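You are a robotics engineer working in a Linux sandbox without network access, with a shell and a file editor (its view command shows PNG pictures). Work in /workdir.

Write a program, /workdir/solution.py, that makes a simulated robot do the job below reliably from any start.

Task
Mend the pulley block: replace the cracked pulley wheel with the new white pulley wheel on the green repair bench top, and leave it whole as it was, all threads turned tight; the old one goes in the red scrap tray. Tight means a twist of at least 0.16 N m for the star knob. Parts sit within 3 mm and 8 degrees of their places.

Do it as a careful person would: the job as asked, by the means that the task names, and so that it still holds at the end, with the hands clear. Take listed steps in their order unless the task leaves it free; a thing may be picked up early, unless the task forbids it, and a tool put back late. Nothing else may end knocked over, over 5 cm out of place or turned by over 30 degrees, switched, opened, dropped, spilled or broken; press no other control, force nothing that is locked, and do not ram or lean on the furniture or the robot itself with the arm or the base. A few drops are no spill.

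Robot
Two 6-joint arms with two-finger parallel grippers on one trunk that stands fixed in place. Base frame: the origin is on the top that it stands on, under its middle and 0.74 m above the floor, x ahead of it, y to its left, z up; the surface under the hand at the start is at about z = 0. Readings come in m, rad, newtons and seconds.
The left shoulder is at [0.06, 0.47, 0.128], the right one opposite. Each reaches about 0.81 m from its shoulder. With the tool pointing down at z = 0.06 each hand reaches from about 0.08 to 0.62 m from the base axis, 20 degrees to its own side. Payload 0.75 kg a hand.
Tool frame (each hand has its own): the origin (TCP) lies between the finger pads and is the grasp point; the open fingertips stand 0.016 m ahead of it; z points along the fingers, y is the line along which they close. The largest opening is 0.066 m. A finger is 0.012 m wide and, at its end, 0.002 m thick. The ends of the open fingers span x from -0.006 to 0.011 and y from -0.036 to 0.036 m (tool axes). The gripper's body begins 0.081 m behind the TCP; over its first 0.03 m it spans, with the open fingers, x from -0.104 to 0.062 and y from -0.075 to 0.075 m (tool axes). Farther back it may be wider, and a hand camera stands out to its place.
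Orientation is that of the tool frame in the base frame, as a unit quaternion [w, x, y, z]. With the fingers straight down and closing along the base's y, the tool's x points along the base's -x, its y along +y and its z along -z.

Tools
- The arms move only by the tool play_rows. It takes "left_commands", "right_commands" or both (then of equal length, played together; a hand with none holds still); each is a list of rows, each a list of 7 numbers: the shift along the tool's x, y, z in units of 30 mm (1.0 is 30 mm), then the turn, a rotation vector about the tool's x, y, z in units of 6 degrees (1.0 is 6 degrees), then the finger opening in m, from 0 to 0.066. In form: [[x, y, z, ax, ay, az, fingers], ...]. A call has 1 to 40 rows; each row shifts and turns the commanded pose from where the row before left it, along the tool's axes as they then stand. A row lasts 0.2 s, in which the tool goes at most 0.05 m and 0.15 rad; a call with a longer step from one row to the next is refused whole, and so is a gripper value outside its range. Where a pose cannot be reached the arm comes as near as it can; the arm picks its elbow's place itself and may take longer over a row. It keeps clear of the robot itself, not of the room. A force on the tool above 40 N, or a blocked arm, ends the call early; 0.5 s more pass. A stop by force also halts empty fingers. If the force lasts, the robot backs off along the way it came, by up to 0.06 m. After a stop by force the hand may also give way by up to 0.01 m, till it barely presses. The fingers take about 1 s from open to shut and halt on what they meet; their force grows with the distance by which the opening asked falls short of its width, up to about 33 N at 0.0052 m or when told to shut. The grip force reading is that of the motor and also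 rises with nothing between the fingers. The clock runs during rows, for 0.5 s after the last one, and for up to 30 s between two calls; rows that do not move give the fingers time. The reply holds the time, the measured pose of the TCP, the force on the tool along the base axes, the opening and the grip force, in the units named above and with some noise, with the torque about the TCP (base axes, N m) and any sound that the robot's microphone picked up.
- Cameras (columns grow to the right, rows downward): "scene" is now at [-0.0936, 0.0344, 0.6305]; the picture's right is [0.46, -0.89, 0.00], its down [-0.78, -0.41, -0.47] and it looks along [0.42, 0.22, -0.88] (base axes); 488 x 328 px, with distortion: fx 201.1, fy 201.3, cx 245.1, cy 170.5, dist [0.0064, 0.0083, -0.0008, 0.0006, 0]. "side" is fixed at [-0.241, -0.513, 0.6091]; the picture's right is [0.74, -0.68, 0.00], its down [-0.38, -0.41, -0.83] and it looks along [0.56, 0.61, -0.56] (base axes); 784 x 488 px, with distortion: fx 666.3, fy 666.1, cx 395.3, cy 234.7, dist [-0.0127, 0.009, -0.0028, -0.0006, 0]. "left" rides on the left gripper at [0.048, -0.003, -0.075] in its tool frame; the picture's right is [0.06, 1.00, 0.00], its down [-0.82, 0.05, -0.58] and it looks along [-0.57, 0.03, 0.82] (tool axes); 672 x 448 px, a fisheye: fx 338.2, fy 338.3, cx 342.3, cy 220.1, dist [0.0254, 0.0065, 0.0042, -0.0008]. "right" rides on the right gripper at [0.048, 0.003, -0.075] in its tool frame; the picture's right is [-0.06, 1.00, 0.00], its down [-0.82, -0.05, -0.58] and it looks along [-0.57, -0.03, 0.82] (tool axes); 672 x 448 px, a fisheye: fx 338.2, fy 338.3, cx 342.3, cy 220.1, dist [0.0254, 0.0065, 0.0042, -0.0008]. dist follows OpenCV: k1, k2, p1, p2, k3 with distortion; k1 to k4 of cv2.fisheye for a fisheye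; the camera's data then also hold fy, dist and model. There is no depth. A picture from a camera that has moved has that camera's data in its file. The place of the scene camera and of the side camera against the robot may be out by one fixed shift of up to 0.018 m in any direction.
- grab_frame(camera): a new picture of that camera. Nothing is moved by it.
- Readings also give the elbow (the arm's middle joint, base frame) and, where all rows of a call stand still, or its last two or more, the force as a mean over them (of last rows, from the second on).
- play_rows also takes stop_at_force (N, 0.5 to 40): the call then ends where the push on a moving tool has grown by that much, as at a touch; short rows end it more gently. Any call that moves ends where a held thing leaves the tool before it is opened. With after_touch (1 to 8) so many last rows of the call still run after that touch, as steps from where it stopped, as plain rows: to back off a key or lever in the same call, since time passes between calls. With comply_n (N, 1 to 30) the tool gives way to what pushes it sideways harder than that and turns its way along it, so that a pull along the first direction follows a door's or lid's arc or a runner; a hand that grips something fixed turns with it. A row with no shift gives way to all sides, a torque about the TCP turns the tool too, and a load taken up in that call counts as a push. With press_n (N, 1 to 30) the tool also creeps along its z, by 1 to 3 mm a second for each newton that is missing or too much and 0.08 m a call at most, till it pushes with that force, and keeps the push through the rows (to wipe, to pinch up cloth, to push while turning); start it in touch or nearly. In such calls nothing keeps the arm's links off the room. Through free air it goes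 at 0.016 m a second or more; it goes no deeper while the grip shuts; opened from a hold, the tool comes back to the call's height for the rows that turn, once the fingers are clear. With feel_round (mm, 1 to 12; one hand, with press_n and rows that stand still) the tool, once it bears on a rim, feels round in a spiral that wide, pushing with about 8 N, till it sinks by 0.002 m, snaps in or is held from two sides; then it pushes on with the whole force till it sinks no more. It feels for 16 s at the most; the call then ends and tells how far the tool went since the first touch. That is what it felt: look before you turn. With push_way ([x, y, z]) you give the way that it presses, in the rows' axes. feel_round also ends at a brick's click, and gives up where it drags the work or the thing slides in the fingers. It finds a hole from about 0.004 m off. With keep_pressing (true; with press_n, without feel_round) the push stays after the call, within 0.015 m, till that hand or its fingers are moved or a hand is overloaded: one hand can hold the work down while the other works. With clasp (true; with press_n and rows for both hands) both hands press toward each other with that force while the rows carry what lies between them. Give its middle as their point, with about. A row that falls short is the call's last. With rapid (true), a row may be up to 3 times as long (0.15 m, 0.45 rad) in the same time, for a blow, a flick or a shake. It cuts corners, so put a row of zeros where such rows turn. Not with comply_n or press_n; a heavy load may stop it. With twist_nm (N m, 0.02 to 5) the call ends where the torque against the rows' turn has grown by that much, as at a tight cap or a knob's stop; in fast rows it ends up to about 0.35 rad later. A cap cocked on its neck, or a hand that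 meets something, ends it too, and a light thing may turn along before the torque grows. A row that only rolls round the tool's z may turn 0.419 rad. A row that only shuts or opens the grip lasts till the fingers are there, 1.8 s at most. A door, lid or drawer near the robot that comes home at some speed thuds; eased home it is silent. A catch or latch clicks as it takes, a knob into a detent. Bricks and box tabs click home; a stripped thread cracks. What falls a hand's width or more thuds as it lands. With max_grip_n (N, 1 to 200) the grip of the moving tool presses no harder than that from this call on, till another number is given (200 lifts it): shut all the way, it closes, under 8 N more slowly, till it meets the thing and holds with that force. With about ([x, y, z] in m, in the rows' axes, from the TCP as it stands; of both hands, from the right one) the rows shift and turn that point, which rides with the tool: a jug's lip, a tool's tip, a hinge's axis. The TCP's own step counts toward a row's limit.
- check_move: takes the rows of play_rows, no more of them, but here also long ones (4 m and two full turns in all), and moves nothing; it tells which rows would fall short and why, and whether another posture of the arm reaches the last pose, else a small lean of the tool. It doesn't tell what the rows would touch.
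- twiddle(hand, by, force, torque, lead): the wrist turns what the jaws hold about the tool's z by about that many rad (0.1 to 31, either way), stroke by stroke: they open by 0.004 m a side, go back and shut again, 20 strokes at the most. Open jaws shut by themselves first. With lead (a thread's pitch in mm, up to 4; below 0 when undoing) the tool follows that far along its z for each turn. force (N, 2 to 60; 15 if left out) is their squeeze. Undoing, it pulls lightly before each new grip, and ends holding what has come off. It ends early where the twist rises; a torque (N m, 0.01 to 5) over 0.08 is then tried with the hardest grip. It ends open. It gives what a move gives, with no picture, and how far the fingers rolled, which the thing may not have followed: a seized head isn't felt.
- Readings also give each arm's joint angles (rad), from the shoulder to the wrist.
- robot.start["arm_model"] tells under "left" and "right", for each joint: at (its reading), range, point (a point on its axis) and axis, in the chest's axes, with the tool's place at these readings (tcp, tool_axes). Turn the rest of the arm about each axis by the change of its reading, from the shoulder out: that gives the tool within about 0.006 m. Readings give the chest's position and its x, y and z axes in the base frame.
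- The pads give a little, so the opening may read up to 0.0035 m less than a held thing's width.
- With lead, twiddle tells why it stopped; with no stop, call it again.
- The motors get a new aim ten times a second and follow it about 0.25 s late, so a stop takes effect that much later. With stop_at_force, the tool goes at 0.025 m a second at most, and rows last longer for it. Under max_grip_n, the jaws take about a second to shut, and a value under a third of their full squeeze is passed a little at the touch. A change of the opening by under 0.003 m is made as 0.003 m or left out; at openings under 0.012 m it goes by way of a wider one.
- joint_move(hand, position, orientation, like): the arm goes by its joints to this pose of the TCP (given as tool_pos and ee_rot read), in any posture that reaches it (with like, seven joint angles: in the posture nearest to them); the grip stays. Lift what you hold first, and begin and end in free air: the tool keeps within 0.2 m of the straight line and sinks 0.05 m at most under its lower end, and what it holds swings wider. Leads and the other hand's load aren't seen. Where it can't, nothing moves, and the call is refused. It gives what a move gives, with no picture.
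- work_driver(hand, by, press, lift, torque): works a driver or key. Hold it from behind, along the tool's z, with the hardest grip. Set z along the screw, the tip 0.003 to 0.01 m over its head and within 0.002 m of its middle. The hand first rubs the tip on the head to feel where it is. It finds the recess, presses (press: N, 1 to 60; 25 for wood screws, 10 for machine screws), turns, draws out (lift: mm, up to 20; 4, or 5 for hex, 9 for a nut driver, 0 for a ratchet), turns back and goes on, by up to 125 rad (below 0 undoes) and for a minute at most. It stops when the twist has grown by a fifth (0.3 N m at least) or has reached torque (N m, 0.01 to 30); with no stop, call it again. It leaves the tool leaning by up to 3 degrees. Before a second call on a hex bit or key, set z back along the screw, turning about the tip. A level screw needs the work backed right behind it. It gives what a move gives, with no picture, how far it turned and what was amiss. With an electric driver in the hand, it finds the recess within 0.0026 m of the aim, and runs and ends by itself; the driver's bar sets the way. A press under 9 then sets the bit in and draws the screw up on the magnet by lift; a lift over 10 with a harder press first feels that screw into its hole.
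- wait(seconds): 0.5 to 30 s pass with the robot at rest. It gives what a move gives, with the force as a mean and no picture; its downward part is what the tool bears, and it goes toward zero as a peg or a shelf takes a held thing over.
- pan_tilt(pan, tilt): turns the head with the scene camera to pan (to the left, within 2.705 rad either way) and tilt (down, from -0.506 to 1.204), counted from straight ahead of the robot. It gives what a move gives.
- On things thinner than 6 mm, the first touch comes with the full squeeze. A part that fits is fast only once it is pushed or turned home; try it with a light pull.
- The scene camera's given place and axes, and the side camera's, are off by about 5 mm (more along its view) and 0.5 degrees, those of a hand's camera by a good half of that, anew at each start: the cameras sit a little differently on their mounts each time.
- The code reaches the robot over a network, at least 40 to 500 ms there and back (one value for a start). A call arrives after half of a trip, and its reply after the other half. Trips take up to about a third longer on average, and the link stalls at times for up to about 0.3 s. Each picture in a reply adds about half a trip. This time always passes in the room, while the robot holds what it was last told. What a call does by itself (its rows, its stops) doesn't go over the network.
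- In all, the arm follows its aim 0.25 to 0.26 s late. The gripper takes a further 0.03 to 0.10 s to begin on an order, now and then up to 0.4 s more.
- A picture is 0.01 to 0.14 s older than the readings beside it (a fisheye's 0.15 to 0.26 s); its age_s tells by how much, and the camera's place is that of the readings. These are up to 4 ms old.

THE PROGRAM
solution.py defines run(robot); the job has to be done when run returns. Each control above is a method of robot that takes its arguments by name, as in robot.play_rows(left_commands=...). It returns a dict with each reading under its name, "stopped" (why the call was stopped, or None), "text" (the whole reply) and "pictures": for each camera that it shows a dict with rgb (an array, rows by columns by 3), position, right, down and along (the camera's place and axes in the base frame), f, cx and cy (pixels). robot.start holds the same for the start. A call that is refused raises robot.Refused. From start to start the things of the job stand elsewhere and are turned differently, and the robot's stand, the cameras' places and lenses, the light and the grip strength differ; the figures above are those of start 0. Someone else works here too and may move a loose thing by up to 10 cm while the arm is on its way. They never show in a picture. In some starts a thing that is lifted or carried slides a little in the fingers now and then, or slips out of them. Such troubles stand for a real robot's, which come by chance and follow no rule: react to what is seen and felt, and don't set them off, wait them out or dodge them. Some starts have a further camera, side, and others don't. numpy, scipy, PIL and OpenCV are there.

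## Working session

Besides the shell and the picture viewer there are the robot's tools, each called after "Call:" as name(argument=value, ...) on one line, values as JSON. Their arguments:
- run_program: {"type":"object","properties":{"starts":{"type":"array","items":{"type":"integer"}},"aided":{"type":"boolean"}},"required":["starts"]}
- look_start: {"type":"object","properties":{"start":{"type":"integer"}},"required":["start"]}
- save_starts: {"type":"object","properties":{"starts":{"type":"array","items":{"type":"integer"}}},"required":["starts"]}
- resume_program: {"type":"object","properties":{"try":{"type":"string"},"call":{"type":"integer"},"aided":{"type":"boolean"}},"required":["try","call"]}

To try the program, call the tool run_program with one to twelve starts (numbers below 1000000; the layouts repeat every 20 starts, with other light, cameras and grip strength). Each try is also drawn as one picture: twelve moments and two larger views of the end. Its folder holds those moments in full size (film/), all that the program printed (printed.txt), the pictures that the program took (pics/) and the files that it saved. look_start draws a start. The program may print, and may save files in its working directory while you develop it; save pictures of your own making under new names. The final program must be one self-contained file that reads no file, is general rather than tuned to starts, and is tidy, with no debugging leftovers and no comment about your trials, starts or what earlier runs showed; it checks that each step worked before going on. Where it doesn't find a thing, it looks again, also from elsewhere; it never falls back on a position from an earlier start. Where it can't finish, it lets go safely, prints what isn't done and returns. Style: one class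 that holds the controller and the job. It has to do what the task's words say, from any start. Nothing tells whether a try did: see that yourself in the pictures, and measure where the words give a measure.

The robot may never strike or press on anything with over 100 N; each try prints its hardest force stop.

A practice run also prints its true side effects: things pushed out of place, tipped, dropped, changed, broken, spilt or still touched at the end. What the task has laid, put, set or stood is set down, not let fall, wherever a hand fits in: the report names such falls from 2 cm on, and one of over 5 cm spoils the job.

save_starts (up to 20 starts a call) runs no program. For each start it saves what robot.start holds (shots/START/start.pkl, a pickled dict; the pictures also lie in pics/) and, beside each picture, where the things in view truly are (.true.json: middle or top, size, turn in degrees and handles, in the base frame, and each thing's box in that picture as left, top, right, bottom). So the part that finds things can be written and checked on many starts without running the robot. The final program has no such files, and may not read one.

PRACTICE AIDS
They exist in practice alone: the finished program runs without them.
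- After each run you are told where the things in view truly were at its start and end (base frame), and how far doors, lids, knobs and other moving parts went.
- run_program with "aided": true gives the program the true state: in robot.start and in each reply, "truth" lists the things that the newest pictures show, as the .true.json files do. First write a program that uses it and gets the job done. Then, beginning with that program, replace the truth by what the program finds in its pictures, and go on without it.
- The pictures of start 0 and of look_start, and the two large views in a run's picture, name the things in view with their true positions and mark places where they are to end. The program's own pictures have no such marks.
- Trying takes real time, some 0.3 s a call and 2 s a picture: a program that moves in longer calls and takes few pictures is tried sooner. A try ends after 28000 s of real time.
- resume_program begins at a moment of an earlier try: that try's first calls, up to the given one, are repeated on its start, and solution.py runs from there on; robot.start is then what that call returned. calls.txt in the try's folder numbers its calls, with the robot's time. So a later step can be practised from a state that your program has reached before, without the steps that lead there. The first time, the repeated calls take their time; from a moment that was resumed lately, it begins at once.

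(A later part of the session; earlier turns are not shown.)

```bash
cd /workdir; sed -n 800,1180p job.py
```

```text
        leads = LEADS.copy()
        for j, lags in enumerate(arm.lags):
            x = np.array([(*T[:2, 3], -1, 0), (*T[:2, 3], 1, 0), *lags[-80:]])
            alike = 1 + np.exp(-(norm(x[:, None, :2] - x[:, :2], axis=2) / 0.25) ** 2)
            alike *= 1 + 0.5 * np.outer(x[:, 2], x[:, 2])
            leads[:, j] += alike[:2, 2:] @ solve(alike[2:, 2:] + 0.5 * np.eye(len(x) - 2), x[2:, 3])
        return leads

    def guess_command(self, arm):
        """The commanded pose is not told at the start or after a stop; the next few moves correct this guess."""
        arm.command, arm.doubt = self.forward(arm, arm.q + self.leads(arm, self.tool(arm)).mean(0))[0], 3

    def reach(self, arm, T, near):
        q = self.joints_for(arm, T, near)
        if q is None:
            raise RuntimeError(f'a place is out of reach of the {arm.name} arm')
        return q

    def poised(self, arm, T):
        """The command that holds the tool at a pose, with each joint in the middle of its friction."""
        return self.forward(arm, self.reach(arm, T, arm.q) + self.leads(arm, T).mean(0))[0]

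    def move(self, arm, *goals, step=0.025, learn=True, still=2, **options):
        """Moves the true tool pose along straight lines, each joint's command leading it by its friction."""
        start, leads, commands = self.tool(arm), self.leads(arm, goals[-1]), []
        q, anchor, aim, run = arm.q, arm.q, arm.q + leads.mean(0), np.zeros(6)
        for goal in goals:
            change = gap(goal, start)
            count = int(np.ceil(max(norm(change[:3]) / step, norm(change[3:]) / 0.11, 1e-6)))
            for share in np.arange(1, count + 1) / count:
                T = pose(turn=share * change[3:]) @ start
                T[:3, 3] = start[:3, 3] + share * change[:3]
                q = self.reach(arm, T, q)
                moving = abs(q - anchor) > np.array([0.4, 1.0, 1.0, 1.5, 1.0, 1.5]) * 1e-3
                run = np.where(moving, run * (run * (q - anchor) > 0) + q - anchor, run)
                anchor = np.where(moving, q, anchor)
                aim = np.where(moving, q + np.where(run > 0, leads[1], leads[0]), aim)
                commands.append(self.forward(arm, aim)[0])
            start = goal
        self.play(arm, commands, still, **options)
        lag = aim - arm.q
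        if abs(lag - lag.clip(*leads)).max() > 0.04:
            arm.doubt = 3
        if learn and self.force(arm) < 7 and arm.doubt:
            due = np.where(abs(run) > 0.015, np.where(run > 0, leads[1], leads[0]), lag.clip(*leads))
            arm.command, arm.doubt = self.forward(arm, aim + (due - lag) * arm.doubt / 3)[0], arm.doubt - 1
        elif learn and self.force(arm) < 7:
            for j in np.flatnonzero(abs(run) > 0.0025):
                arm.lags[j].append((*start[:2, 3], np.sign(run[j]), lag[j] - LEADS[int(run[j] > 0), j]))
        return gap(start, self.tool(arm))

    def settle(self, arm, goal, sideways, height):
        """Repeats a move until the tool stands at the goal, to within about these distances."""
        for slack in np.linspace(1, 1.7, 9):
            error = gap(goal, self.tool(arm)) / slack
            if norm(error[:2]) < sideways and abs(error[2]) < height and norm(error[3:]) < 0.006 + 6 * sideways:
                break
            self.move(arm, goal, still=1)

    def grip(self, arm, opening):
        """Opens the fingers, or shuts them on a part, which takes longer; gives the opening that they reach."""
        arm.opening = opening
        self.play(arm, [self.poised(arm, self.tool(arm))], still=1 if opening else 7, max_grip_n=20)
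        return arm.width

    # ---- seeing ----

    def snap(self, arm):
        return balanced(self.robot.grab_frame(camera=arm.name)['pictures'][arm.name])

    def look(self, arm, part):
        """A new picture from a hand, with its camera's pose, what the fingers hide, and the solids around a part."""
        pic, camera = self.snap(arm), self.camera(arm)
        hidden = self.finger_mask(arm, pic)
        if arm.held and arm.held is not part:
            load = placed(self.where(arm.held), SHAPES[arm.held.kind])
            hidden |= shadow(pic, camera, [grown(s, 0.002) for s in load])
        return viewed(pic, camera, hidden, self.solids([part]))

    def camera(self, arm):
        return self.tool(arm) @ self.mount(arm)

    def finger_mask(self, arm, pic):
        """The pixels that the fingers cover."""
        mask = np.zeros(pic['rgb'].shape[:2], np.uint8)
        for s in (-1, 1):
            rim = [(0.0181, 0.09, -0.034), (0.0138, 0.0131, -0.009), (0.0095, 0, TIP), (-0.0009, 0, TIP),
                   (-0.0189, 0.005, -0.034), (-0.04, 0.008, -0.08), (-0.04, 0.09, -0.08)]
            rim = np.array(rim) * [1, s, 1] + [0, s * arm.width / 2, 0]
            rim = np.vstack([np.linspace(a, b, 8) for a, b in zip(rim, np.roll(rim, -1, 0))])
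            cv2.fillPoly(mask, [project(pic, apply(inv(self.mount(arm)), rim)).astype(np.int32)], 1)
        return widened(mask, 9)

    def see_fingers(self, arm, pic):
        """Measures how the camera sits on the hand from the outline of the empty fingers."""
        points, tangents = finger_edges(arm.width)
        x, prior = arm.calibration[6:12], np.diag(self.SPREAD[6:12] ** -2)
        for reach in (25, 15, 10, 6, 4):
            pixels, normal = normals(pic, arm.mount @ pose(x[:3], x[3:]), points, tangents)
            offsets = np.arange(-reach - 4, reach + 4.01, 0.5)
            colours = profiles(pic, pixels, normal, offsets)
            rise = gaussian_filter1d(np.log(colours.mean(2) + 10), 2, axis=1, order=1) * np.exp(-(offsets / reach) ** 2)
            offset, good = refine_edge(colours, offsets, rise[:, 8:-8].argmax(1) + 8)
            edges = SimpleNamespace(pixels=(pixels + offset[:, None] * normal)[good], normal=normal[good])
            x, information, r = robust_step(
                lambda v: misfit(pic, arm.mount @ pose(v[:3], v[3:]), points[good], edges), x, prior, reach / 6)
        if (abs(r) < 0.6).sum() > 0.7 * len(points):
            arm.finger_views.append((x, information))
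            self.calibrate(arm)

    def solids(self, without=()):
        """The model of everything known, in the world."""
        return CRADLE + [s for part in self.parts.values() if not part.lost and not any(part is p for p in without)
                         for s in placed(self.where(part), SHAPES[part.kind])]

    def where(self, part):
        for arm in self.arms.values():
            if arm.held is part:
                return self.tool(arm) @ part.in_hand
        return part.T

    @staticmethod
    def coarse_turn(pic, camera, solids, hidden, span):
        """Turns the camera so that the model's colours fall best on the picture's."""
        rows, columns = hidden.shape
        grid = np.mgrid[2:columns:7, 2:rows:7]
        D = rays(pic, grid.reshape(2, -1).T)
        who = cast(solids, camera[:3, 3], D @ camera[:3, :3].T)[1]
        near = widened((who >= 0).reshape(grid.shape[1:]), 5).ravel()
        material, D = np.array([s.material for s in solids] + [0])[who][near], D[near]
        tints = cv2.GaussianBlur(tint(pic['rgb']), (0, 0), 1.5)
        alike = np.exp(-0.5 * (((tints[:, :, None] - TINTS) / [0.25, 0.18, 0.25]) ** 2).sum(-1))
        alike[hidden] = 0.35
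        alike = np.pad(alike, ((1, 1), (1, 1), (0, 0)), constant_values=0.35)
        best = np.zeros(3)
        for step, n in ((0.04, span), (0.0133, 2)):
            turns = best + np.mgrid[-n:n + 1, -n:n + 1, -min(n, 4):min(n, 4) + 1].reshape(3, -1).T * step
            pixels = project(pic, np.einsum('nj,gjk->gnk', D, Rotation.from_rotvec(turns).as_matrix()))
            column, row = np.moveaxis((np.rint(pixels).astype(int) + 1).clip(0, [columns + 1, rows + 1]), -1, 0)
            best = turns[alike[row, column, material].mean(1).argmax()]
        return camera @ pose(turn=best)

    def see_block(self, arm, pic):
        """Locates the hand's camera against the block and adds that view to the arm's calibration."""
        camera, hidden = self.camera(arm), self.finger_mask(arm, pic)
        solids = self.solids(without=[part for part in self.parts.values() if not part.seated])
        wanted = [i for i, s in enumerate(solids) if MATERIALS[s.material] in ('lime', 'cradle')]
        rough = len(arm.views) < 3
        if rough:
            camera = self.coarse_turn(pic, camera, solids, hidden, 4 if arm.views else 7)
        prior = np.diag(np.repeat([0.02, 0.1] if rough else [0.003, 0.015], 3) ** -2)
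        x = np.zeros(6)
        for reach in (12, 8, 5, 3, 3) if rough else (6, 3, 3):
            edges = match_edges(pic, camera @ pose(x[:3], x[3:]), solids, wanted, reach, hidden)
            if edges is None or len(edges.points) < 40:
                return False
            x, information, r = robust_step(
                lambda v: misfit(pic, camera @ pose(v[:3], v[3:]), edges.points, edges), x, prior, 0.2 * reach)
        if (abs(r) < 1).sum() < 0.6 * edges.tried:
            return False
        covariance = inv(information + 1e-2 * prior) + np.diag(np.repeat([0.0003, 0.002], 3) ** 2)
        arm.views.append((arm.q, camera @ pose(x[:3], x[3:]), np.linalg.cholesky(inv(covariance)).T))
        self.calibrate(arm)
        return True

    def calibrate(self, arm):
        def residuals(c):
            mount = self.mount(arm, c)
            return np.concatenate([root @ twist(inv(seen) @ self.tool(arm, q, c) @ mount)
                                   for q, seen, root in arm.views] + [c / self.SPREAD])

        for _ in range(2):
            r, J = jacobian(residuals, arm.calibration)
            information, slope = J.T @ J, J.T @ r
            for x, finger_information in arm.finger_views[-3:]:
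                information[6:12, 6:12] += finger_information
                slope[6:12] += finger_information @ (arm.calibration[6:12] - x)
            arm.calibration = arm.calibration - solve(information, slope)

    def see_wheels(self, arm, pic):
        """Notes how brown the block's two wheels are; the cracked one is not white."""
        view = viewed(pic, self.camera(arm), self.finger_mask(arm, pic), self.solids())
        for end in (-1, 1):
            self.brownness[end] += coloured(view, 'brown', 0.025, (0, end * AXLE_Y, 0.045)).sum()

    def see_plate(self, arm):
        """Measures where the axle under the hand stands, as the block has some play in its cradle."""
        plate = self.parts['plate']
        view, axle = self.look(arm, plate), pose((0, np.sign(self.tool(arm)[1, 3]) * AXLE_Y, 0))
        solids = placed(inv(axle), SHAPES['plate'])
        poses = poses_about(axle, [0.002, 0.002, 0, 0, 0, 0], [0.0004] * 6)
        scores = edge_scores(view, [s for s in solids if norm(s.T[:2, 3]) < 0.01], axle, poses)
        T, share = fit_rims(view, solids, poses[scores.argmax()], np.array([0.001, 0.001, 0, 0, 0, 0.005]))
        plate.T = T @ inv(axle) if share > 0.46 else pose()
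        self.plate_seen_by = arm
        return view

    def see_held(self, arm):
        """Measures how the held part sits between the fingers."""
        part = arm.held
        view, solids, T = self.look(arm, part), SHAPES[part.kind], raised(self.where(part), -slack(part) / 2)
        spans = [0.012, 0, 0.005 + slack(part) / 2, 0, 0, 0]
        spread = [0.003, 0.0004, 0.002, 0, 0.005, 0.03 * (part.kind in YAW_SEARCH)]
        found, share = best_pose(view, solids, T, spans, [0.0005] * 6, spread)
        if share < 0.8:
            spans[4], spread[4] = 0.42, 0.05
            tilted, more = best_pose(view, solids, T, spans, [0.0007] * 3 + [0.06] * 3, spread)
            tilt = abs(twist(inv(T) @ tilted)[4])
            if more > share + 0.1 + 0.3 * tilt and (part.kind != 'knob' or tilt > 0.08):
                found, share = tilted, more
        if share > 0.45:
            part.in_hand = inv(self.tool(arm)) @ found
        return view

    def fit_part(self, view, part, T, reach=0.004):
        """The upright pose near T that fits a part best, and the share of its edges that show there."""
        (span, step), view.solids = YAW_SEARCH.get(part.kind, (0, 1)), self.solids([part])
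        return best_pose(view, SHAPES[part.kind], T, [reach, reach, 0, 0, 0, span], [0.0008] * 5 + [step],
                         [0.002, 0.002, 0.0005, 0, 0, span])

    def locate(self, arm, part, half=0.05):
        """Looks for a part where it is thought to be, then on the bench round about; tells whether it was found."""
        view = self.look(arm, part)
        T, share = self.fit_part(view, part, part.T)
        if not part.seated and share < 0.75:
            others, tray = tops(view.solids), self.parts['tray']
            for score, guess in sightings(view.pic, view.camera, view.hidden, FACES[part.kind], part.T[:2, 3], half):
                if part is not tray and covers(FACES['tray'], apply(inv(tray.T), guess[:3, 3])):
                    guess = raised(guess, TRAY_FLOOR)
                if score > 0.35 and part_clearance(guess, part.kind, others[others[:, 2] > 0.006]) > -0.004:
                    T, share = max((T, share), self.fit_part(view, part, guess, 0.003 + 0.05 * FACES[part.kind].a),
                                   key=lambda fit: fit[1])
        as_left = part.seated or part.kind != 'knob' and norm((T - part.T)[:3, 3]) < 0.005
        if share < (0.4 if as_left else 0.58):
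            return False
        part.T, part.lost = T, False
        self.clutter = self.clutter[~covers(FACES[part.kind], apply(inv(T), self.clutter), 0.025)]
        return True

    def is_seated(self, view, part):
        """Whether a part shows in its seat. A spacer's edges are too like those of the wheel under it to tell."""
        T, share = self.fit_part(view, part, self.resting(part), 0.002)
        if part.kind == 'spacer':
            share = sum(coloured(view, 'brass', radius, raised(T, z)[:3, 3]).sum()
                        for radius, z in ((0.008, 0.008), (0.01, 0.004))) / 15
        part.T, part.seated, part.lost = (T, True, False) if share > 0.4 else (part.T, False, True)
        return part.seated

    def is_bare(self, view, part, T):
        """Whether the bench is bare where the held part is to go; what stands there is noted as clutter."""
        grid = square_grid((0, 0, 0), 0.105, 0.003).reshape(-1, 3)
        points, eye = apply(T, grid[covers(FACES[part.kind], grid, 0.014)]), view.camera[:3, 3]
        ways = (points - eye) / norm(points - eye, axis=1)[:, None]
        pixels = project(view.pic, apply(inv(view.camera), points))
        behind = cast([grown(s, 0.003) for s in self.solids()], eye, ways)[1] >= 0
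        seen = inside(pixels, view.hidden) & ~behind
        column, row = pixels[seen].astype(int).T
        strange = points[seen][~looks_like(view.pic, 'bench')[row, column]]
        if len(strange) < 10:
            return True
        self.clutter = np.vstack([self.clutter, strange + [0, 0, 0.03]])
        return False

    # ---- the bench ----

    def add_part(self, name, kind, T, seated=True):
        """A part has a pose, a seat in the block and, if it is a knob, some turn of its thread engaged."""
        self.parts[name] = SimpleNamespace(kind=kind, label=name if isinstance(name, str) else kind, T=T, seat=T,
                                           seated=seated, lost=False, in_hand=None, spot=None, thread=THREAD)

    def survey(self):
        """Finds the block, the tray, the new wheel and the free bench with the scene camera."""
        self.parts = {}
        self.add_part('plate', 'plate', pose())
        self.add_part('cover', 'cover', pose((0, 0, 0.054), (0, 0, np.pi / 2)))
        for end in (-1, 1):
            for kind, z in (('wheel', 0.028), ('spacer', 0.046), ('washer', 0.062), ('knob', 0.071)):
                self.add_part((kind, end), kind, pose((0, end * AXLE_Y, z), (0, 0, np.pi / 2)))
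        self.call_on(None)
        for pan, tilt in ((0, 1.0), (0.4, 0.8), (-0.4, 0.8)):
            view = self.overview(pan, tilt, pose())
            (score, cover), (tray_score, tray), (wheel_score, wheel) = (
                sightings(view.pic, view.camera, view.hidden, FACES[kind], (0.25, 0), 0.42, floor)[0]
                for kind, floor in (('cover', 0.054), ('tray', 0), ('wheel', 0)))
            block, share = best_pose(view, self.solids(), pose((*cover[:2, 3], 0), (0, 0, heading(cover) - np.pi / 2)),
                                     [0.016, 0.012, 0, 0, 0, 0.2], [0.002] * 5 + [0.02], [0.003, 0.003, 0, 0, 0, 0.03])
            if min(score + 0.15, tray_score, wheel_score) > 0.85 and share > 0.3:
                break
        else:
            raise RuntimeError('the block, the tray and the new wheel were not all seen')
        self.world = inv(block)
        for arm in self.arms.values():
            arm.base = self.world
        self.add_part('tray', 'tray', self.world @ tray, False)
        self.add_part('new wheel', 'wheel', self.world @ wheel, False)
        self.map_bench(view.pic, self.world @ view.camera)

    def overview(self, pan, tilt, base):
        """A picture from the head, with its camera's pose for this pose of the base."""
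        self.note(self.robot.pan_tilt(pan=pan, tilt=tilt))
        pic = balanced(self.robot.grab_frame(camera='scene')['pictures']['scene'])
        return viewed(pic, base @ camera_pose(pic), np.zeros(pic['rgb'].shape[:2], bool), [])

    def map_bench(self, pic, camera):
        """Notes where the bench is bare, and takes all else that is not a part for a steep heap."""
        grid = square_grid((0, 0, 0), MAP_HALF, MAP_CELL)
        green = from_above(pic, camera, 2.0 * looks_like(pic, 'bench') - 1, grid)
        ways = (grid - camera[:3, 3]).reshape(-1, 3)
        known = cast(self.solids(), camera[:3, 3], ways / norm(ways, axis=1)[:, None])[1].reshape(green.shape) >= 0
        strange = opened((green < 0) & (distance_transform_edt(~known) > 4), 2)
        depth = distance_transform_edt(strange) * MAP_CELL
        heaps = (grid + (0.015 + 2.7 * depth)[..., None] * [0, 0, 1])[strange & (depth < 0.1)]
        self.clutter = np.vstack([heaps, tops(self.columns(0.032))])
        self.bare = (green != 0) & ~strange
        self.spots = grid[::2, ::2][distance_transform_edt(self.bare)[::2, ::2] * MAP_CELL > 0.035]

    def columns(self, radius):
        """The head's post and the arms' feet."""
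        feet = [(0, 0)] + [arm.pivots[0][:2] for arm in self.arms.values()]
        return placed(self.base(self.arms['left']), [solid('cyl', radius, 0, 0, 0.2, 'black', (*at, 0)) for at in feet])

    def obstacles(self, without=()):
        held = [arm.held for arm in self.arms.values()]
        return np.vstack([self.clutter, tops(self.solids(without=[*without, *held]))])

    def stretch(self, arm, T):
        """Distance from the shoulder to the wrist with the tool at this pose."""
        return norm(apply(T, np.array([0, 0, -0.2])) - apply(self.base(arm), arm.pivots[1]))

    def drawn_in(self, arm, T, stretch):
        """This pose, or the nearest one on its level that stretches the arm no farther than that."""
        way = (apply(self.base(arm), arm.pivots[0]) - T[:3, 3]) * [1, 1, 0]
        while self.stretch(arm, T) > stretch:
            T = pose(0.002 * way / norm(way)) @ T
        return T

    def bearing(self, arm, T):
        """The direction in which a pose lies from an arm's foot, in the base frame."""
        x, y, _ = apply(inv(self.base(arm)), T[:3, 3]) - arm.pivots[0]
        return np.arctan2(y, x)

    def facing(self, arm, T, roll=0.0):
        """Joint readings whose first and last bring a tool that points down in line with T, near this roll."""
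        q = arm.at.copy()
        q[0] += arm.axes[0, 2] * (self.bearing(arm, T) - self.bearing(arm, self.base(arm) @ arm.home))
        spin = heading(self.base(arm) @ self.forward(arm, q)[0]) - heading(T)
        q[5] = roll + wrapped(q[5] + arm.roll_sign * spin - roll)
        return q

    def posture(self, arm, T):
        """Joint readings that reach a pose comfortably, or None."""
        seed = self.facing(arm, T)
        q = self.joints_for(arm, T, seed) if 0.2 < self.stretch(arm, T) < 0.588 and abs(seed[5]) < 2.6 else None
        return q if q is not None and abs(q[5]) < 2.2 else None

    def can_reach(self, arm, *poses):
        return all(self.posture(arm, T) is not None for T in poses)

    def clearance(self, arm, T, points):
        if not arm.held:
            return hand_clearance(T, arm.opening, points)
        sunk = raised(stood_up(T @ arm.held.in_hand, arm.held.kind), 0.005 - slack(arm.held))
        return min(hand_clearance(T, arm.width, points), part_clearance(sunk, arm.held.kind, points))

    def travel(self, arm, goal):
        """Takes the hand, pointing down, over all that stands in the way to the goal."""
        start, points = self.tool(arm), self.obstacles()
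        if not self.can_reach(arm, goal):
            raise RuntimeError(f'a place is out of reach of the {arm.name} arm')
        swing = self.bearing(arm, goal) - self.bearing(arm, start)
        spin = arm.roll_sign * (self.facing(arm, start, arm.q[5])[5] - self.facing(arm, goal)[5])
        way = goal[:3, 3] - start[:3, 3]
        count = int(np.ceil(max(norm(way[:2]) / 0.022, abs(swing + spin) / 0.11, 1)))
        path = []
        for share in np.arange(count + 1) / count:
            T = pose(start[:3, 3] + share * way)
            T = downward(T[:3, 3], heading(start) + self.bearing(arm, T) - self.bearing(arm, start) + share * spin)
            T[2, 3] = max(T[2, 3], TIP + 0.04)
            while T[2, 3] < 0.14 and self.clearance(arm, raised(T, -0.005), points) < 0.012:
                T[2, 3] += 0.005
            path.append(T)
```

```bash
cd /workdir; sed -n 1180,1540p job.py
```

```text
            path.append(T)
        heights = maximum_filter1d([T[2, 3] for T in path], 3)
        self.move(arm, *(self.drawn_in(arm, raised(T, z - T[2, 3]), 0.598) for T, z in zip(path, heights)), goal)

    def rest(self, arm):
        """Takes an arm out of the way, to its own side."""
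        place = apply(self.base(arm), arm.pivots[0] * [1, 1, 0] + [0.2, -0.08 * arm.side, 0.2])
        if norm(self.tool(arm)[:3, 3] - place) > 0.03:
            self.travel(arm, downward(place, heading(self.base(arm)) - arm.side * np.pi / 4))

    def call_on(self, arm):
        for other in self.arms.values():
            if other is not arm:
                self.rest(other)

    def learn_arm(self, arm):
        """Calibrates an arm from views of the block."""
        self.call_on(arm)
        self.see_fingers(arm, balanced(self.robot.start['pictures'][arm.name]))
        s, along = arm.side, -arm.side * np.pi / 2
        views = [((0, 0.09, 0.18), 0), ((-0.09, 0.03, 0.15), 1.57), ((0, 0.16, 0.1), 0), ((0.03, 0.09, 0.15), -0.6),
                 ((0, 0, 0.135), 0), ((-0.05, 0.1, 0.2), 0.6), ((-0.03, 0.14, 0.14), 0.3), ((0.02, 0.05, 0.18), -0.3)]
        for (x, y, z), turn in views:
            self.travel(arm, self.drawn_in(arm, downward((x, s * y, z), along + s * turn), 0.57))
            pic = self.snap(arm)
            self.see_fingers(arm, pic)
            if self.see_block(arm, pic):
                self.see_wheels(arm, pic)
            if len(arm.views) >= 5 and arm.finger_views:
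                return
        raise RuntimeError(f'the {arm.name} hand did not get a good sight of the block')

    def grasps(self, arm, kind, T):
        """The hand's reachable poses on a part that stands at T, the best first."""
        grip, options = GRIPS[kind], []
        points = self.obstacles(without=[part for part in self.parts.values() if part.T is T])
        for turn in np.arange(0, 2 * np.pi - 0.01, grip.symmetry):
            G = T @ pose(turn=(0, 0, turn)) @ grip.tool
            q = self.posture(arm, raised(G, 0.04))
            if q is not None:
                options.append((min(hand_clearance(G, grip.opening, points), 0.02) - 0.003 * abs(q[5]), G))
        return [G for _, G in sorted(options, key=lambda option: -option[0])]

    def over_seat(self, arm, part):
        """The hand's pose on a part in its seat, with the fingers across the block."""
        seat = self.parts['plate'].T @ part.seat
        return downward(seat[:3, 3], heading(seat) - (arm.side + 1) * np.pi / 2) @ np.diag([-1.0, 1, -1, 1])

    def free_spot(self, part, arms):
        """A pose near the block where these arms can put a part down and take it again."""
        kept = [tops(placed(p.spot, SHAPES[p.kind])) for p in self.parts.values()
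                if p.spot is not None and p is not part]
        kept += [tops(placed(T, SHAPES['wheel'])) for T in self.exchange if len(arms) == 1]
        gone = [p for p in self.parts.values() if p is part or p.seated and p.kind == 'knob' != part.kind]
        points, grip = np.vstack([self.obstacles(without=gone), *kept]), GRIPS[part.kind]
        spans = np.array([norm((self.spots - apply(self.base(arm), arm.pivots[0]))[:, :2], axis=1) for arm in arms])
        order = norm(self.spots - (0 if part.spot is None else part.spot[:3, 3]), axis=1).argsort()
        spots = self.spots[order[((spans > 0.2) & (spans < 0.545))[:, order].all(0)]]
        turns = np.radians([-90, -45, 0, -135])
        for room, far in ((0.025, 0.26), (0.014, 0.28), (0.01, 0.5)):
            for spot in spots[norm(spots, axis=1) < far]:
                near = points[abs(points - spot)[:, :2].max(1) < 0.16]
                poses = [next((T for T in (pose(spot, (0, 0, arm.side * turn)) for turn in turns)
                               if part_clearance(T, part.kind, near) > 1.6 * room
                               and hand_clearance(T @ grip.tool, grip.opening, near) > room
                               and self.can_reach(arm, T @ grip.tool)), None) for arm in arms]
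                if all(T is not None for T in poses):
                    return poses[0]
        raise RuntimeError('there is no room on the bench')

    # ---- stray parts ----

    def search(self, part):
        """Finds a part that is not where it was thought to be, and sees that it stands where it can be taken."""
        if part.lost and part.kind != 'tray' and norm((part.T - part.seat)[:2, 3]) < 0.03 and self.fell_home(part):
            return
        for _ in range(5):
            part.lost = True
            arm, upright = self.find(part)
            if part.kind == 'tray' or upright and self.has_room(part, self.grasps(arm, part.kind, part.T)):
                part.lost = False
                return
            self.bring_out(arm, part)
        raise RuntimeError(f'the {part.label} does not come to stand on the bench')

    def bring_out(self, arm, part):
        """Gets a part out into the open from where it lies; it has to be sought again after that."""
        part.lost = True
        self.call_on(arm)
        G, room = self.stray_grasp(arm, part)
        if room < 0.002 and part.kind != 'knob' and stood_up(part.T, part.kind)[2, 3] < 0.007:
            self.drag_out(arm, part)
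        else:
            self.pick_stray(arm, part, G)
            self.tip_out(arm)

    def nearer_arm(self, place):
        return min(self.arms.values(), key=lambda arm: self.stretch(arm, downward(place, 0)) - 0.1 * (arm is self.main))

    def with_clues(self, view, part):
        """Notes for each pixel whether it speaks for a part (1), against it (-1) or tells nothing (0): the robot
        hides it, or what was there before may have the part's colour too."""
        rows, columns = view.hidden.shape
        guises, eye = GUISES[MATERIALS[FACES[part.kind].material]], view.camera[:3, 3]
        grid = np.mgrid[1:rows:3, 1:columns:3][::-1]
        view.solids = self.solids([part]) + self.columns(0.05)
        view.rays = rays(view.pic, grid.reshape(2, -1).T) @ view.camera[:3, :3].T
        view.depth, who = cast(view.solids, eye, view.rays)

        def unexplained(colours):
            alike = np.array([bool(GUISES[MATERIALS[s.material]] & colours) for s in view.solids])
            doubtful = np.where(who < 0, ~on_map(self.bare, eye + view.rays * view.depth[:, None]), alike[who])
            doubtful = cv2.resize(doubtful.reshape(grid.shape[1:]).astype(np.uint8), (columns, rows))
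            return taken_for(view.pic['tint'], colours) & ~widened(doubtful, 7)

        own, telling = taken_for(view.pic['tint'], guises), unexplained(guises)
        if part.kind == 'spacer':
            telling |= widened(own, 13) & unexplained(SHEEN)
        against = opened(~own & ~telling, 31 if FACES[part.kind].hole else 1)
        view.clues = (1.0 * opened(telling, 3 if view.pic['model'] == 'fisheye' else 1) - against) * ~view.hidden
        return view

    def look_round(self, part, place):
        """Views of a place from up to three sides."""
        arm, points, views = self.nearer_arm(place), self.obstacles(), []
        self.call_on(arm)
        arm.opening = arm.opening if arm.held else OPEN
        for yaw in self.bearing(arm, pose(place)) + np.array([-1.2, 0, 1.2]) * np.sign(self.rolled(arm) or 1):
            for z in (0.125, 0.15, 0.19):
                T = self.drawn_in(arm, downward((*place[:2], z), yaw) @ pose((0.045, 0, 0)), 0.58)
                if self.can_reach(arm, T) and self.clearance(arm, raised(T, -0.015), points) > 0.012:
                    self.travel(arm, T)
                    views.append(self.with_clues(self.look(arm, part), part))
                    break
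        return views

    def lookouts(self, part):
        """Views in which to seek a part: from where it was, from the head, then from all round the block."""
        yield part.T[:3, 3], self.look_round(part, part.T[:3, 3]), 0.25
        self.call_on(None)
        yield np.zeros(3), [self.with_clues(self.overview(0, 1.1, self.world), part)], 0.45
        for place in np.array([(0, 0, 0), (0.08, 0.2, 0), (-0.1, 0.2, 0), (-0.1, -0.15, 0), (0.08, -0.15, 0)]):
            yield place, self.look_round(part, place), 0.25

    def find(self, part):
        """Finds the pose in which a part lies; gives the arm that has seen it, and whether it is upright."""
        for centre, views, half in self.lookouts(part):
            for place in likely_places(views, part.kind, centre, half, self.bare) if views else []:
                close = views
                if norm((place - centre)[:2]) > 0.03 or len(views) < 2:
                    close = self.look_round(part, place)
                for spot in likely_places(close, part.kind, place, 0.04, self.bare) if len(close) > 1 else []:
                    T, overlap = lying_pose(close, part.kind, spot)
                    # A washer on its edge mirrors the bench, and so shows less of its silhouette.
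                    sure = overlap > (0.55 if part.kind == 'washer' and T[2, 2] < 0.7 else 0.65)
                    upright = self.upright_pose(part, T, close, sure) if overlap > 0.45 else None
                    if upright is not None or sure:
                        part.T = T if upright is None else upright
                        return self.nearer_arm(centre if close is views else place), upright is not None
        raise RuntimeError(f'the {part.label} is nowhere to be seen')

    def upright_pose(self, part, T, views, sure):
        """The pose in which a part stands if the edges near its silhouette's pose T are an upright one's, or None."""
        upright = stood_up(T, part.kind)
        upright[2, 3] = support(self.solids([part]), upright[:3, 3])
        fits = [self.fit_part(view, part, upright, 0.008) for view in views]
        level = sure and part.kind != 'knob' and T[2, 2] > 0.97 and abs(T[2, 3] - upright[2, 3]) < 0.005
        if np.median([share for _, share in fits]) < (0.45 if level else 0.62):
            return None
        return max(fits, key=lambda fit: fit[1])[0]

    def has_room(self, part, grasps):
        """Whether an upright part stands on the bench, with room for the hand in one of these grasps."""
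        points = self.obstacles([part])
        return part.T[2, 3] < 0.007 and any(hand_clearance(G, GRIPS[part.kind].opening, points) > 0.001 for G in grasps)

    def stray_grasp(self, arm, part):
        """The hand's pose on a part however it lies, leaning clear of things and so that the part can be stood up,
        and the room that the hand has there."""
        centre, axis = apply(part.T, middle(part.kind)), part.T[:3, 2]
        floor, points = stood_up(part.T, part.kind)[2, 3], self.obstacles()
        points = points[(norm((points - centre)[:, :2], axis=1) > 0.009) & (points[:, 2] > floor + 0.003)]
        way, count = (part.T[:3, 0], 2) if part.kind == 'cover' else (axis, 24)
        options = []
        for yaw in np.arctan2(way[1], way[0]) + np.arange(count) * 2 * np.pi / count:
            for lean in np.linspace(-LEAN, LEAN, 5):
                G = downward(centre, yaw) @ pose(turn=(0, lean, 0)) @ pose((-PAD_X, 0, -0.006))
                G = raised(G, max(floor + 0.002 - lowest(placed(G, FINGERTIPS)), 0))
                if self.can_reach(arm, G, raised(G, 0.05)):
                    askew = np.arccos(np.clip(-axis @ G[:3, 2], -1, 0.76)) + 0.2 * abs(lean) + 2 * abs(axis @ G[:3, 1])
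                    room = min(hand_clearance(raised(G, z), GRIPS[part.kind].opening, points) for z in (0, 0.02))
                    options.append(((room > 0.002) + min(room, 0.004 + room / 4, 0.007) - 0.003 * askew, G, room))
        if not options:
            raise RuntimeError(f'the {part.label} is out of reach')
        return max(options, key=lambda option: option[0])[1:]

    def pick_stray(self, arm, part, G):
        arm.opening = min(GRIPS[part.kind].opening + 0.004, OPEN)
        self.travel(arm, raised(G, 0.05))
        self.lower_round(arm, part, G)
        if self.grip(arm, 0) < 0.006:
            raise RuntimeError(f'the fingers did not close on the {part.label}')
        part.in_hand = inv(self.tool(arm)) @ part.T
        arm.held, arm.hold = part, 0.01
        self.move(arm, raised(G, 0.045), step=0.008)

    def drag_out(self, arm, part):
        """Draws a part that the fingers cannot get round into the open, with the shut fingertips on its top."""
        points, level, angles = self.obstacles(), stood_up(part.T, part.kind), np.arange(24) * np.pi / 12
        way = max(0.04 * np.c_[np.cos(angles), np.sin(angles), 0 * angles], key=lambda way: sum(
            min(part_clearance(pose(share * way) @ level, part.kind, points), 0.03) for share in (0.1, 0.3, 0.6, 1)))
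        top = apply(part.T, middle(part.kind)) + (0, 0, middle(part.kind)[2])
        hands = [downward(top, yaw) @ pose((-PAD_X, 0, -TIP)) for yaw in angles]
        hands = [G for G in hands if self.can_reach(arm, raised(G, 0.04), pose(way) @ raised(G, 0.04))]
        if not hands:
            raise RuntimeError(f'the {part.label} is out of reach')
        G, arm.opening = max(hands, key=lambda G: hand_clearance(G, 0, points)), 0.0
        self.travel(arm, raised(G, 0.04))
        self.move(arm, raised(G, 0.002), step=0.012, stop_at_force=22)
        self.move(arm, raised(G, -0.004), pose(way) @ raised(G, -0.004), step=0.005, learn=False)
        part.T = pose(way) @ part.T
        self.move(arm, pose(way) @ raised(G, 0.04), step=0.012)

    def tip_out(self, arm):
        """Puts a stray part down on open bench, as nearly upright as the hand can lean."""
        part, points = arm.held, self.obstacles()
        spans = norm((self.spots - apply(self.base(arm), arm.pivots[0]))[:, :2], axis=1)
        spots = self.spots[(spans > 0.25) & (spans < 0.47)]
        room = KDTree(points[:, :2]).query(spots[:, :2])[0]
        spot = spots[(room.clip(0, 0.13) - 0.1 * norm(spots, axis=1)).argmax()]
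        options = []
        for yaw in np.arange(12) * np.pi / 6:
            G = downward(spot, yaw)
            axis = (G @ part.in_hand)[:3, 2]
            hinge = np.cross(axis, (0, 0, 1)) + 1e-9
            G = pose(turn=hinge / norm(hinge) * min(np.arccos(axis[2].clip(-1, 1)), LEAN)) @ G
            body = placed(G @ part.in_hand, BODIES[part.kind])
            G = pose(spot - apply(body[0].T, middle(part.kind)) * [1, 1, 0]) @ G
            G = raised(G, -min(lowest(body), lowest(placed(G, FINGERTIPS)) - 0.002))
            if self.can_reach(arm, G, raised(G, 0.05)):
                room = min(hand_clearance(G, OPEN, points),
                           part_clearance(stood_up(G @ part.in_hand, part.kind), part.kind, points))
                options.append((min(room, 0.03) - 0.003 * abs(self.posture(arm, G)[5]), G))
        if not options:
            raise RuntimeError('there is no room on the bench')
        G = max(options, key=lambda option: option[0])[1]
        self.call_on(arm)
        self.travel(arm, raised(G, 0.05))
        self.move(arm, raised(G, 0.008), step=0.012)
        self.move(arm, G, step=0.004, learn=False)
        part.T, arm.held = pose(spot), None
        self.grip(arm, min(arm.width + 0.02, OPEN))
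        self.move(arm, raised(G, 0.05), step=0.012)

    def fell_home(self, part):
        """Whether a part that slipped over its axle is now on that axle."""
        view = self.visit(self.main, part)
        part.thread = 0.0
        return self.is_seated(view, part)

    # ---- handling ----

    def reaches(self, arm, part):
        if part.seated:
            return self.stretch(arm, downward(part.T[:3, 3] * [1, 1, 0] + [0, 0, 0.13], 0)) < 0.585
        return bool(self.grasps(arm, 'cracked' if part.kind == 'tray' else part.kind, part.T))

    def resting(self, part):
        """A part's pose on its axle; a knob stands as high as its thread is undone."""
        undone = THREAD - np.clip(part.thread, 0, THREAD) if part.kind == 'knob' else 0
        return raised(self.parts['plate'].T @ part.seat, undone * LEAD)

    def lose(self, arm):
        part = arm.held
        part.T, part.lost, arm.held = self.where(part), True, None
        self.plate_seen_by = None
        return part

    def lower_round(self, arm, part, G):
        """Brings the open fingers down round a part from just above it."""
        self.settle(arm, raised(G, FACES[part.kind].z1 + TIP + 0.01 - GRIPS[part.kind].tool[2, 3]), 0.0015, 0.004)
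        self.move(arm, raised(G, 0.001), step=0.012, stop_at_force=22)
        self.settle(arm, G, 0.0012, 0.0011)
        if self.tool(arm)[2, 3] > G[2, 3] + 0.003:
            raise RuntimeError(f'the fingers did not get down round the {part.label}')

    def take(self, arm, part, G):
        self.lower_round(arm, part, G)
        self.close_on(arm, part)

    def close_on(self, arm, part):
        if abs(self.grip(arm, 0) - GRIPS[part.kind].width) > 0.003:
            raise RuntimeError(f'the fingers did not close on the {part.label}')
        x, _, z = apply(inv(self.tool(arm)), part.T[:3, 3])
        part.in_hand, part.seated = pose((x, 0, z)) @ np.diag([-1.0, 1, -1, 1]), False
        arm.held, arm.hold = part, GRIPS[part.kind].width

    def let_go(self, arm, floor):
        """Opens the fingers and draws them up clear of the part, which stands at this height."""
        part = arm.held
        T = self.where(part)
        part.T, arm.held = pose((*T[:2, 3], floor), (0, 0, heading(T))), None
        self.play(arm, [self.poised(arm, self.tool(arm))], still=0)
        self.grip(arm, GRIPS[part.kind].opening)
        self.rise(arm, max(floor + FACES[part.kind].z1, AXLE_TOP if part.seated else 0.032))

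    def rise(self, arm, top):
        """Lifts the fingertips, and what they hold, straight up to above this height."""
        foot = self.where(arm.held)[2, 3] + 0.006 - slack(arm.held) if arm.held else self.tool(arm)[2, 3] - TIP
        if foot < top + 0.011:
            self.move(arm, raised(self.tool(arm), top + 0.012 - foot), step=0.006 if arm.held else 0.012)

    def hand_for(self, arm, T):
        """The tool's pose that brings the held part to T."""
        return T @ inv(arm.held.in_hand)

    def set_down(self, arm, T):
        """Lowers the held part until it stands at T."""
        goal = self.hand_for(arm, T)
        error = self.move(arm, raised(goal, 0.005), step=0.008, learn=False)[2]
        for depth in (0.0015, 0.003, 0.005):
            if error < -0.004:
                break
            error = self.move(arm, raised(goal, -depth), step=0.004, learn=False)[2]
            if error < -0.001:
                break
        if self.where(arm.held)[2, 3] > T[2, 3] + 0.003:
            self.see_held(arm)
        if self.where(arm.held)[2, 3] > T[2, 3] + 0.004:
            raise RuntimeError(f'the {arm.held.label} did not come all the way down')

    def park(self, arm, *takers):
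        """Puts the held part on the bench, within reach of these other arms too."""
        part = arm.held
        self.call_on(arm)
        for _ in range(5):
            T = self.free_spot(part, [arm, *takers])
            self.travel(arm, raised(T, 0.04) @ GRIPS[part.kind].tool)
            if self.is_bare(self.see_held(arm), part, T):
                break
        else:
            raise RuntimeError(f'no bare place was found for the {part.label}')
        self.set_down(arm, T)
        self.let_go(arm, 0)
        part.spot = None
        if not self.locate(arm, part):
            self.search(part)

    def fetch(self, arm, part):
        """Picks a part up from the bench."""
        for _ in range(5):
            options, before = self.grasps(arm, part.kind, part.T), part.T
            if not options:
                raise RuntimeError(f'the {part.label} is out of reach of the {arm.name} arm')
            self.call_on(arm)
            arm.opening = GRIPS[part.kind].opening
            self.travel(arm, raised(options[0], 0.04))
            if not self.locate(arm, part):
                self.search(part)
                continue
            G = pose(part.T[:3, 3] - before[:3, 3]) @ options[0]
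```

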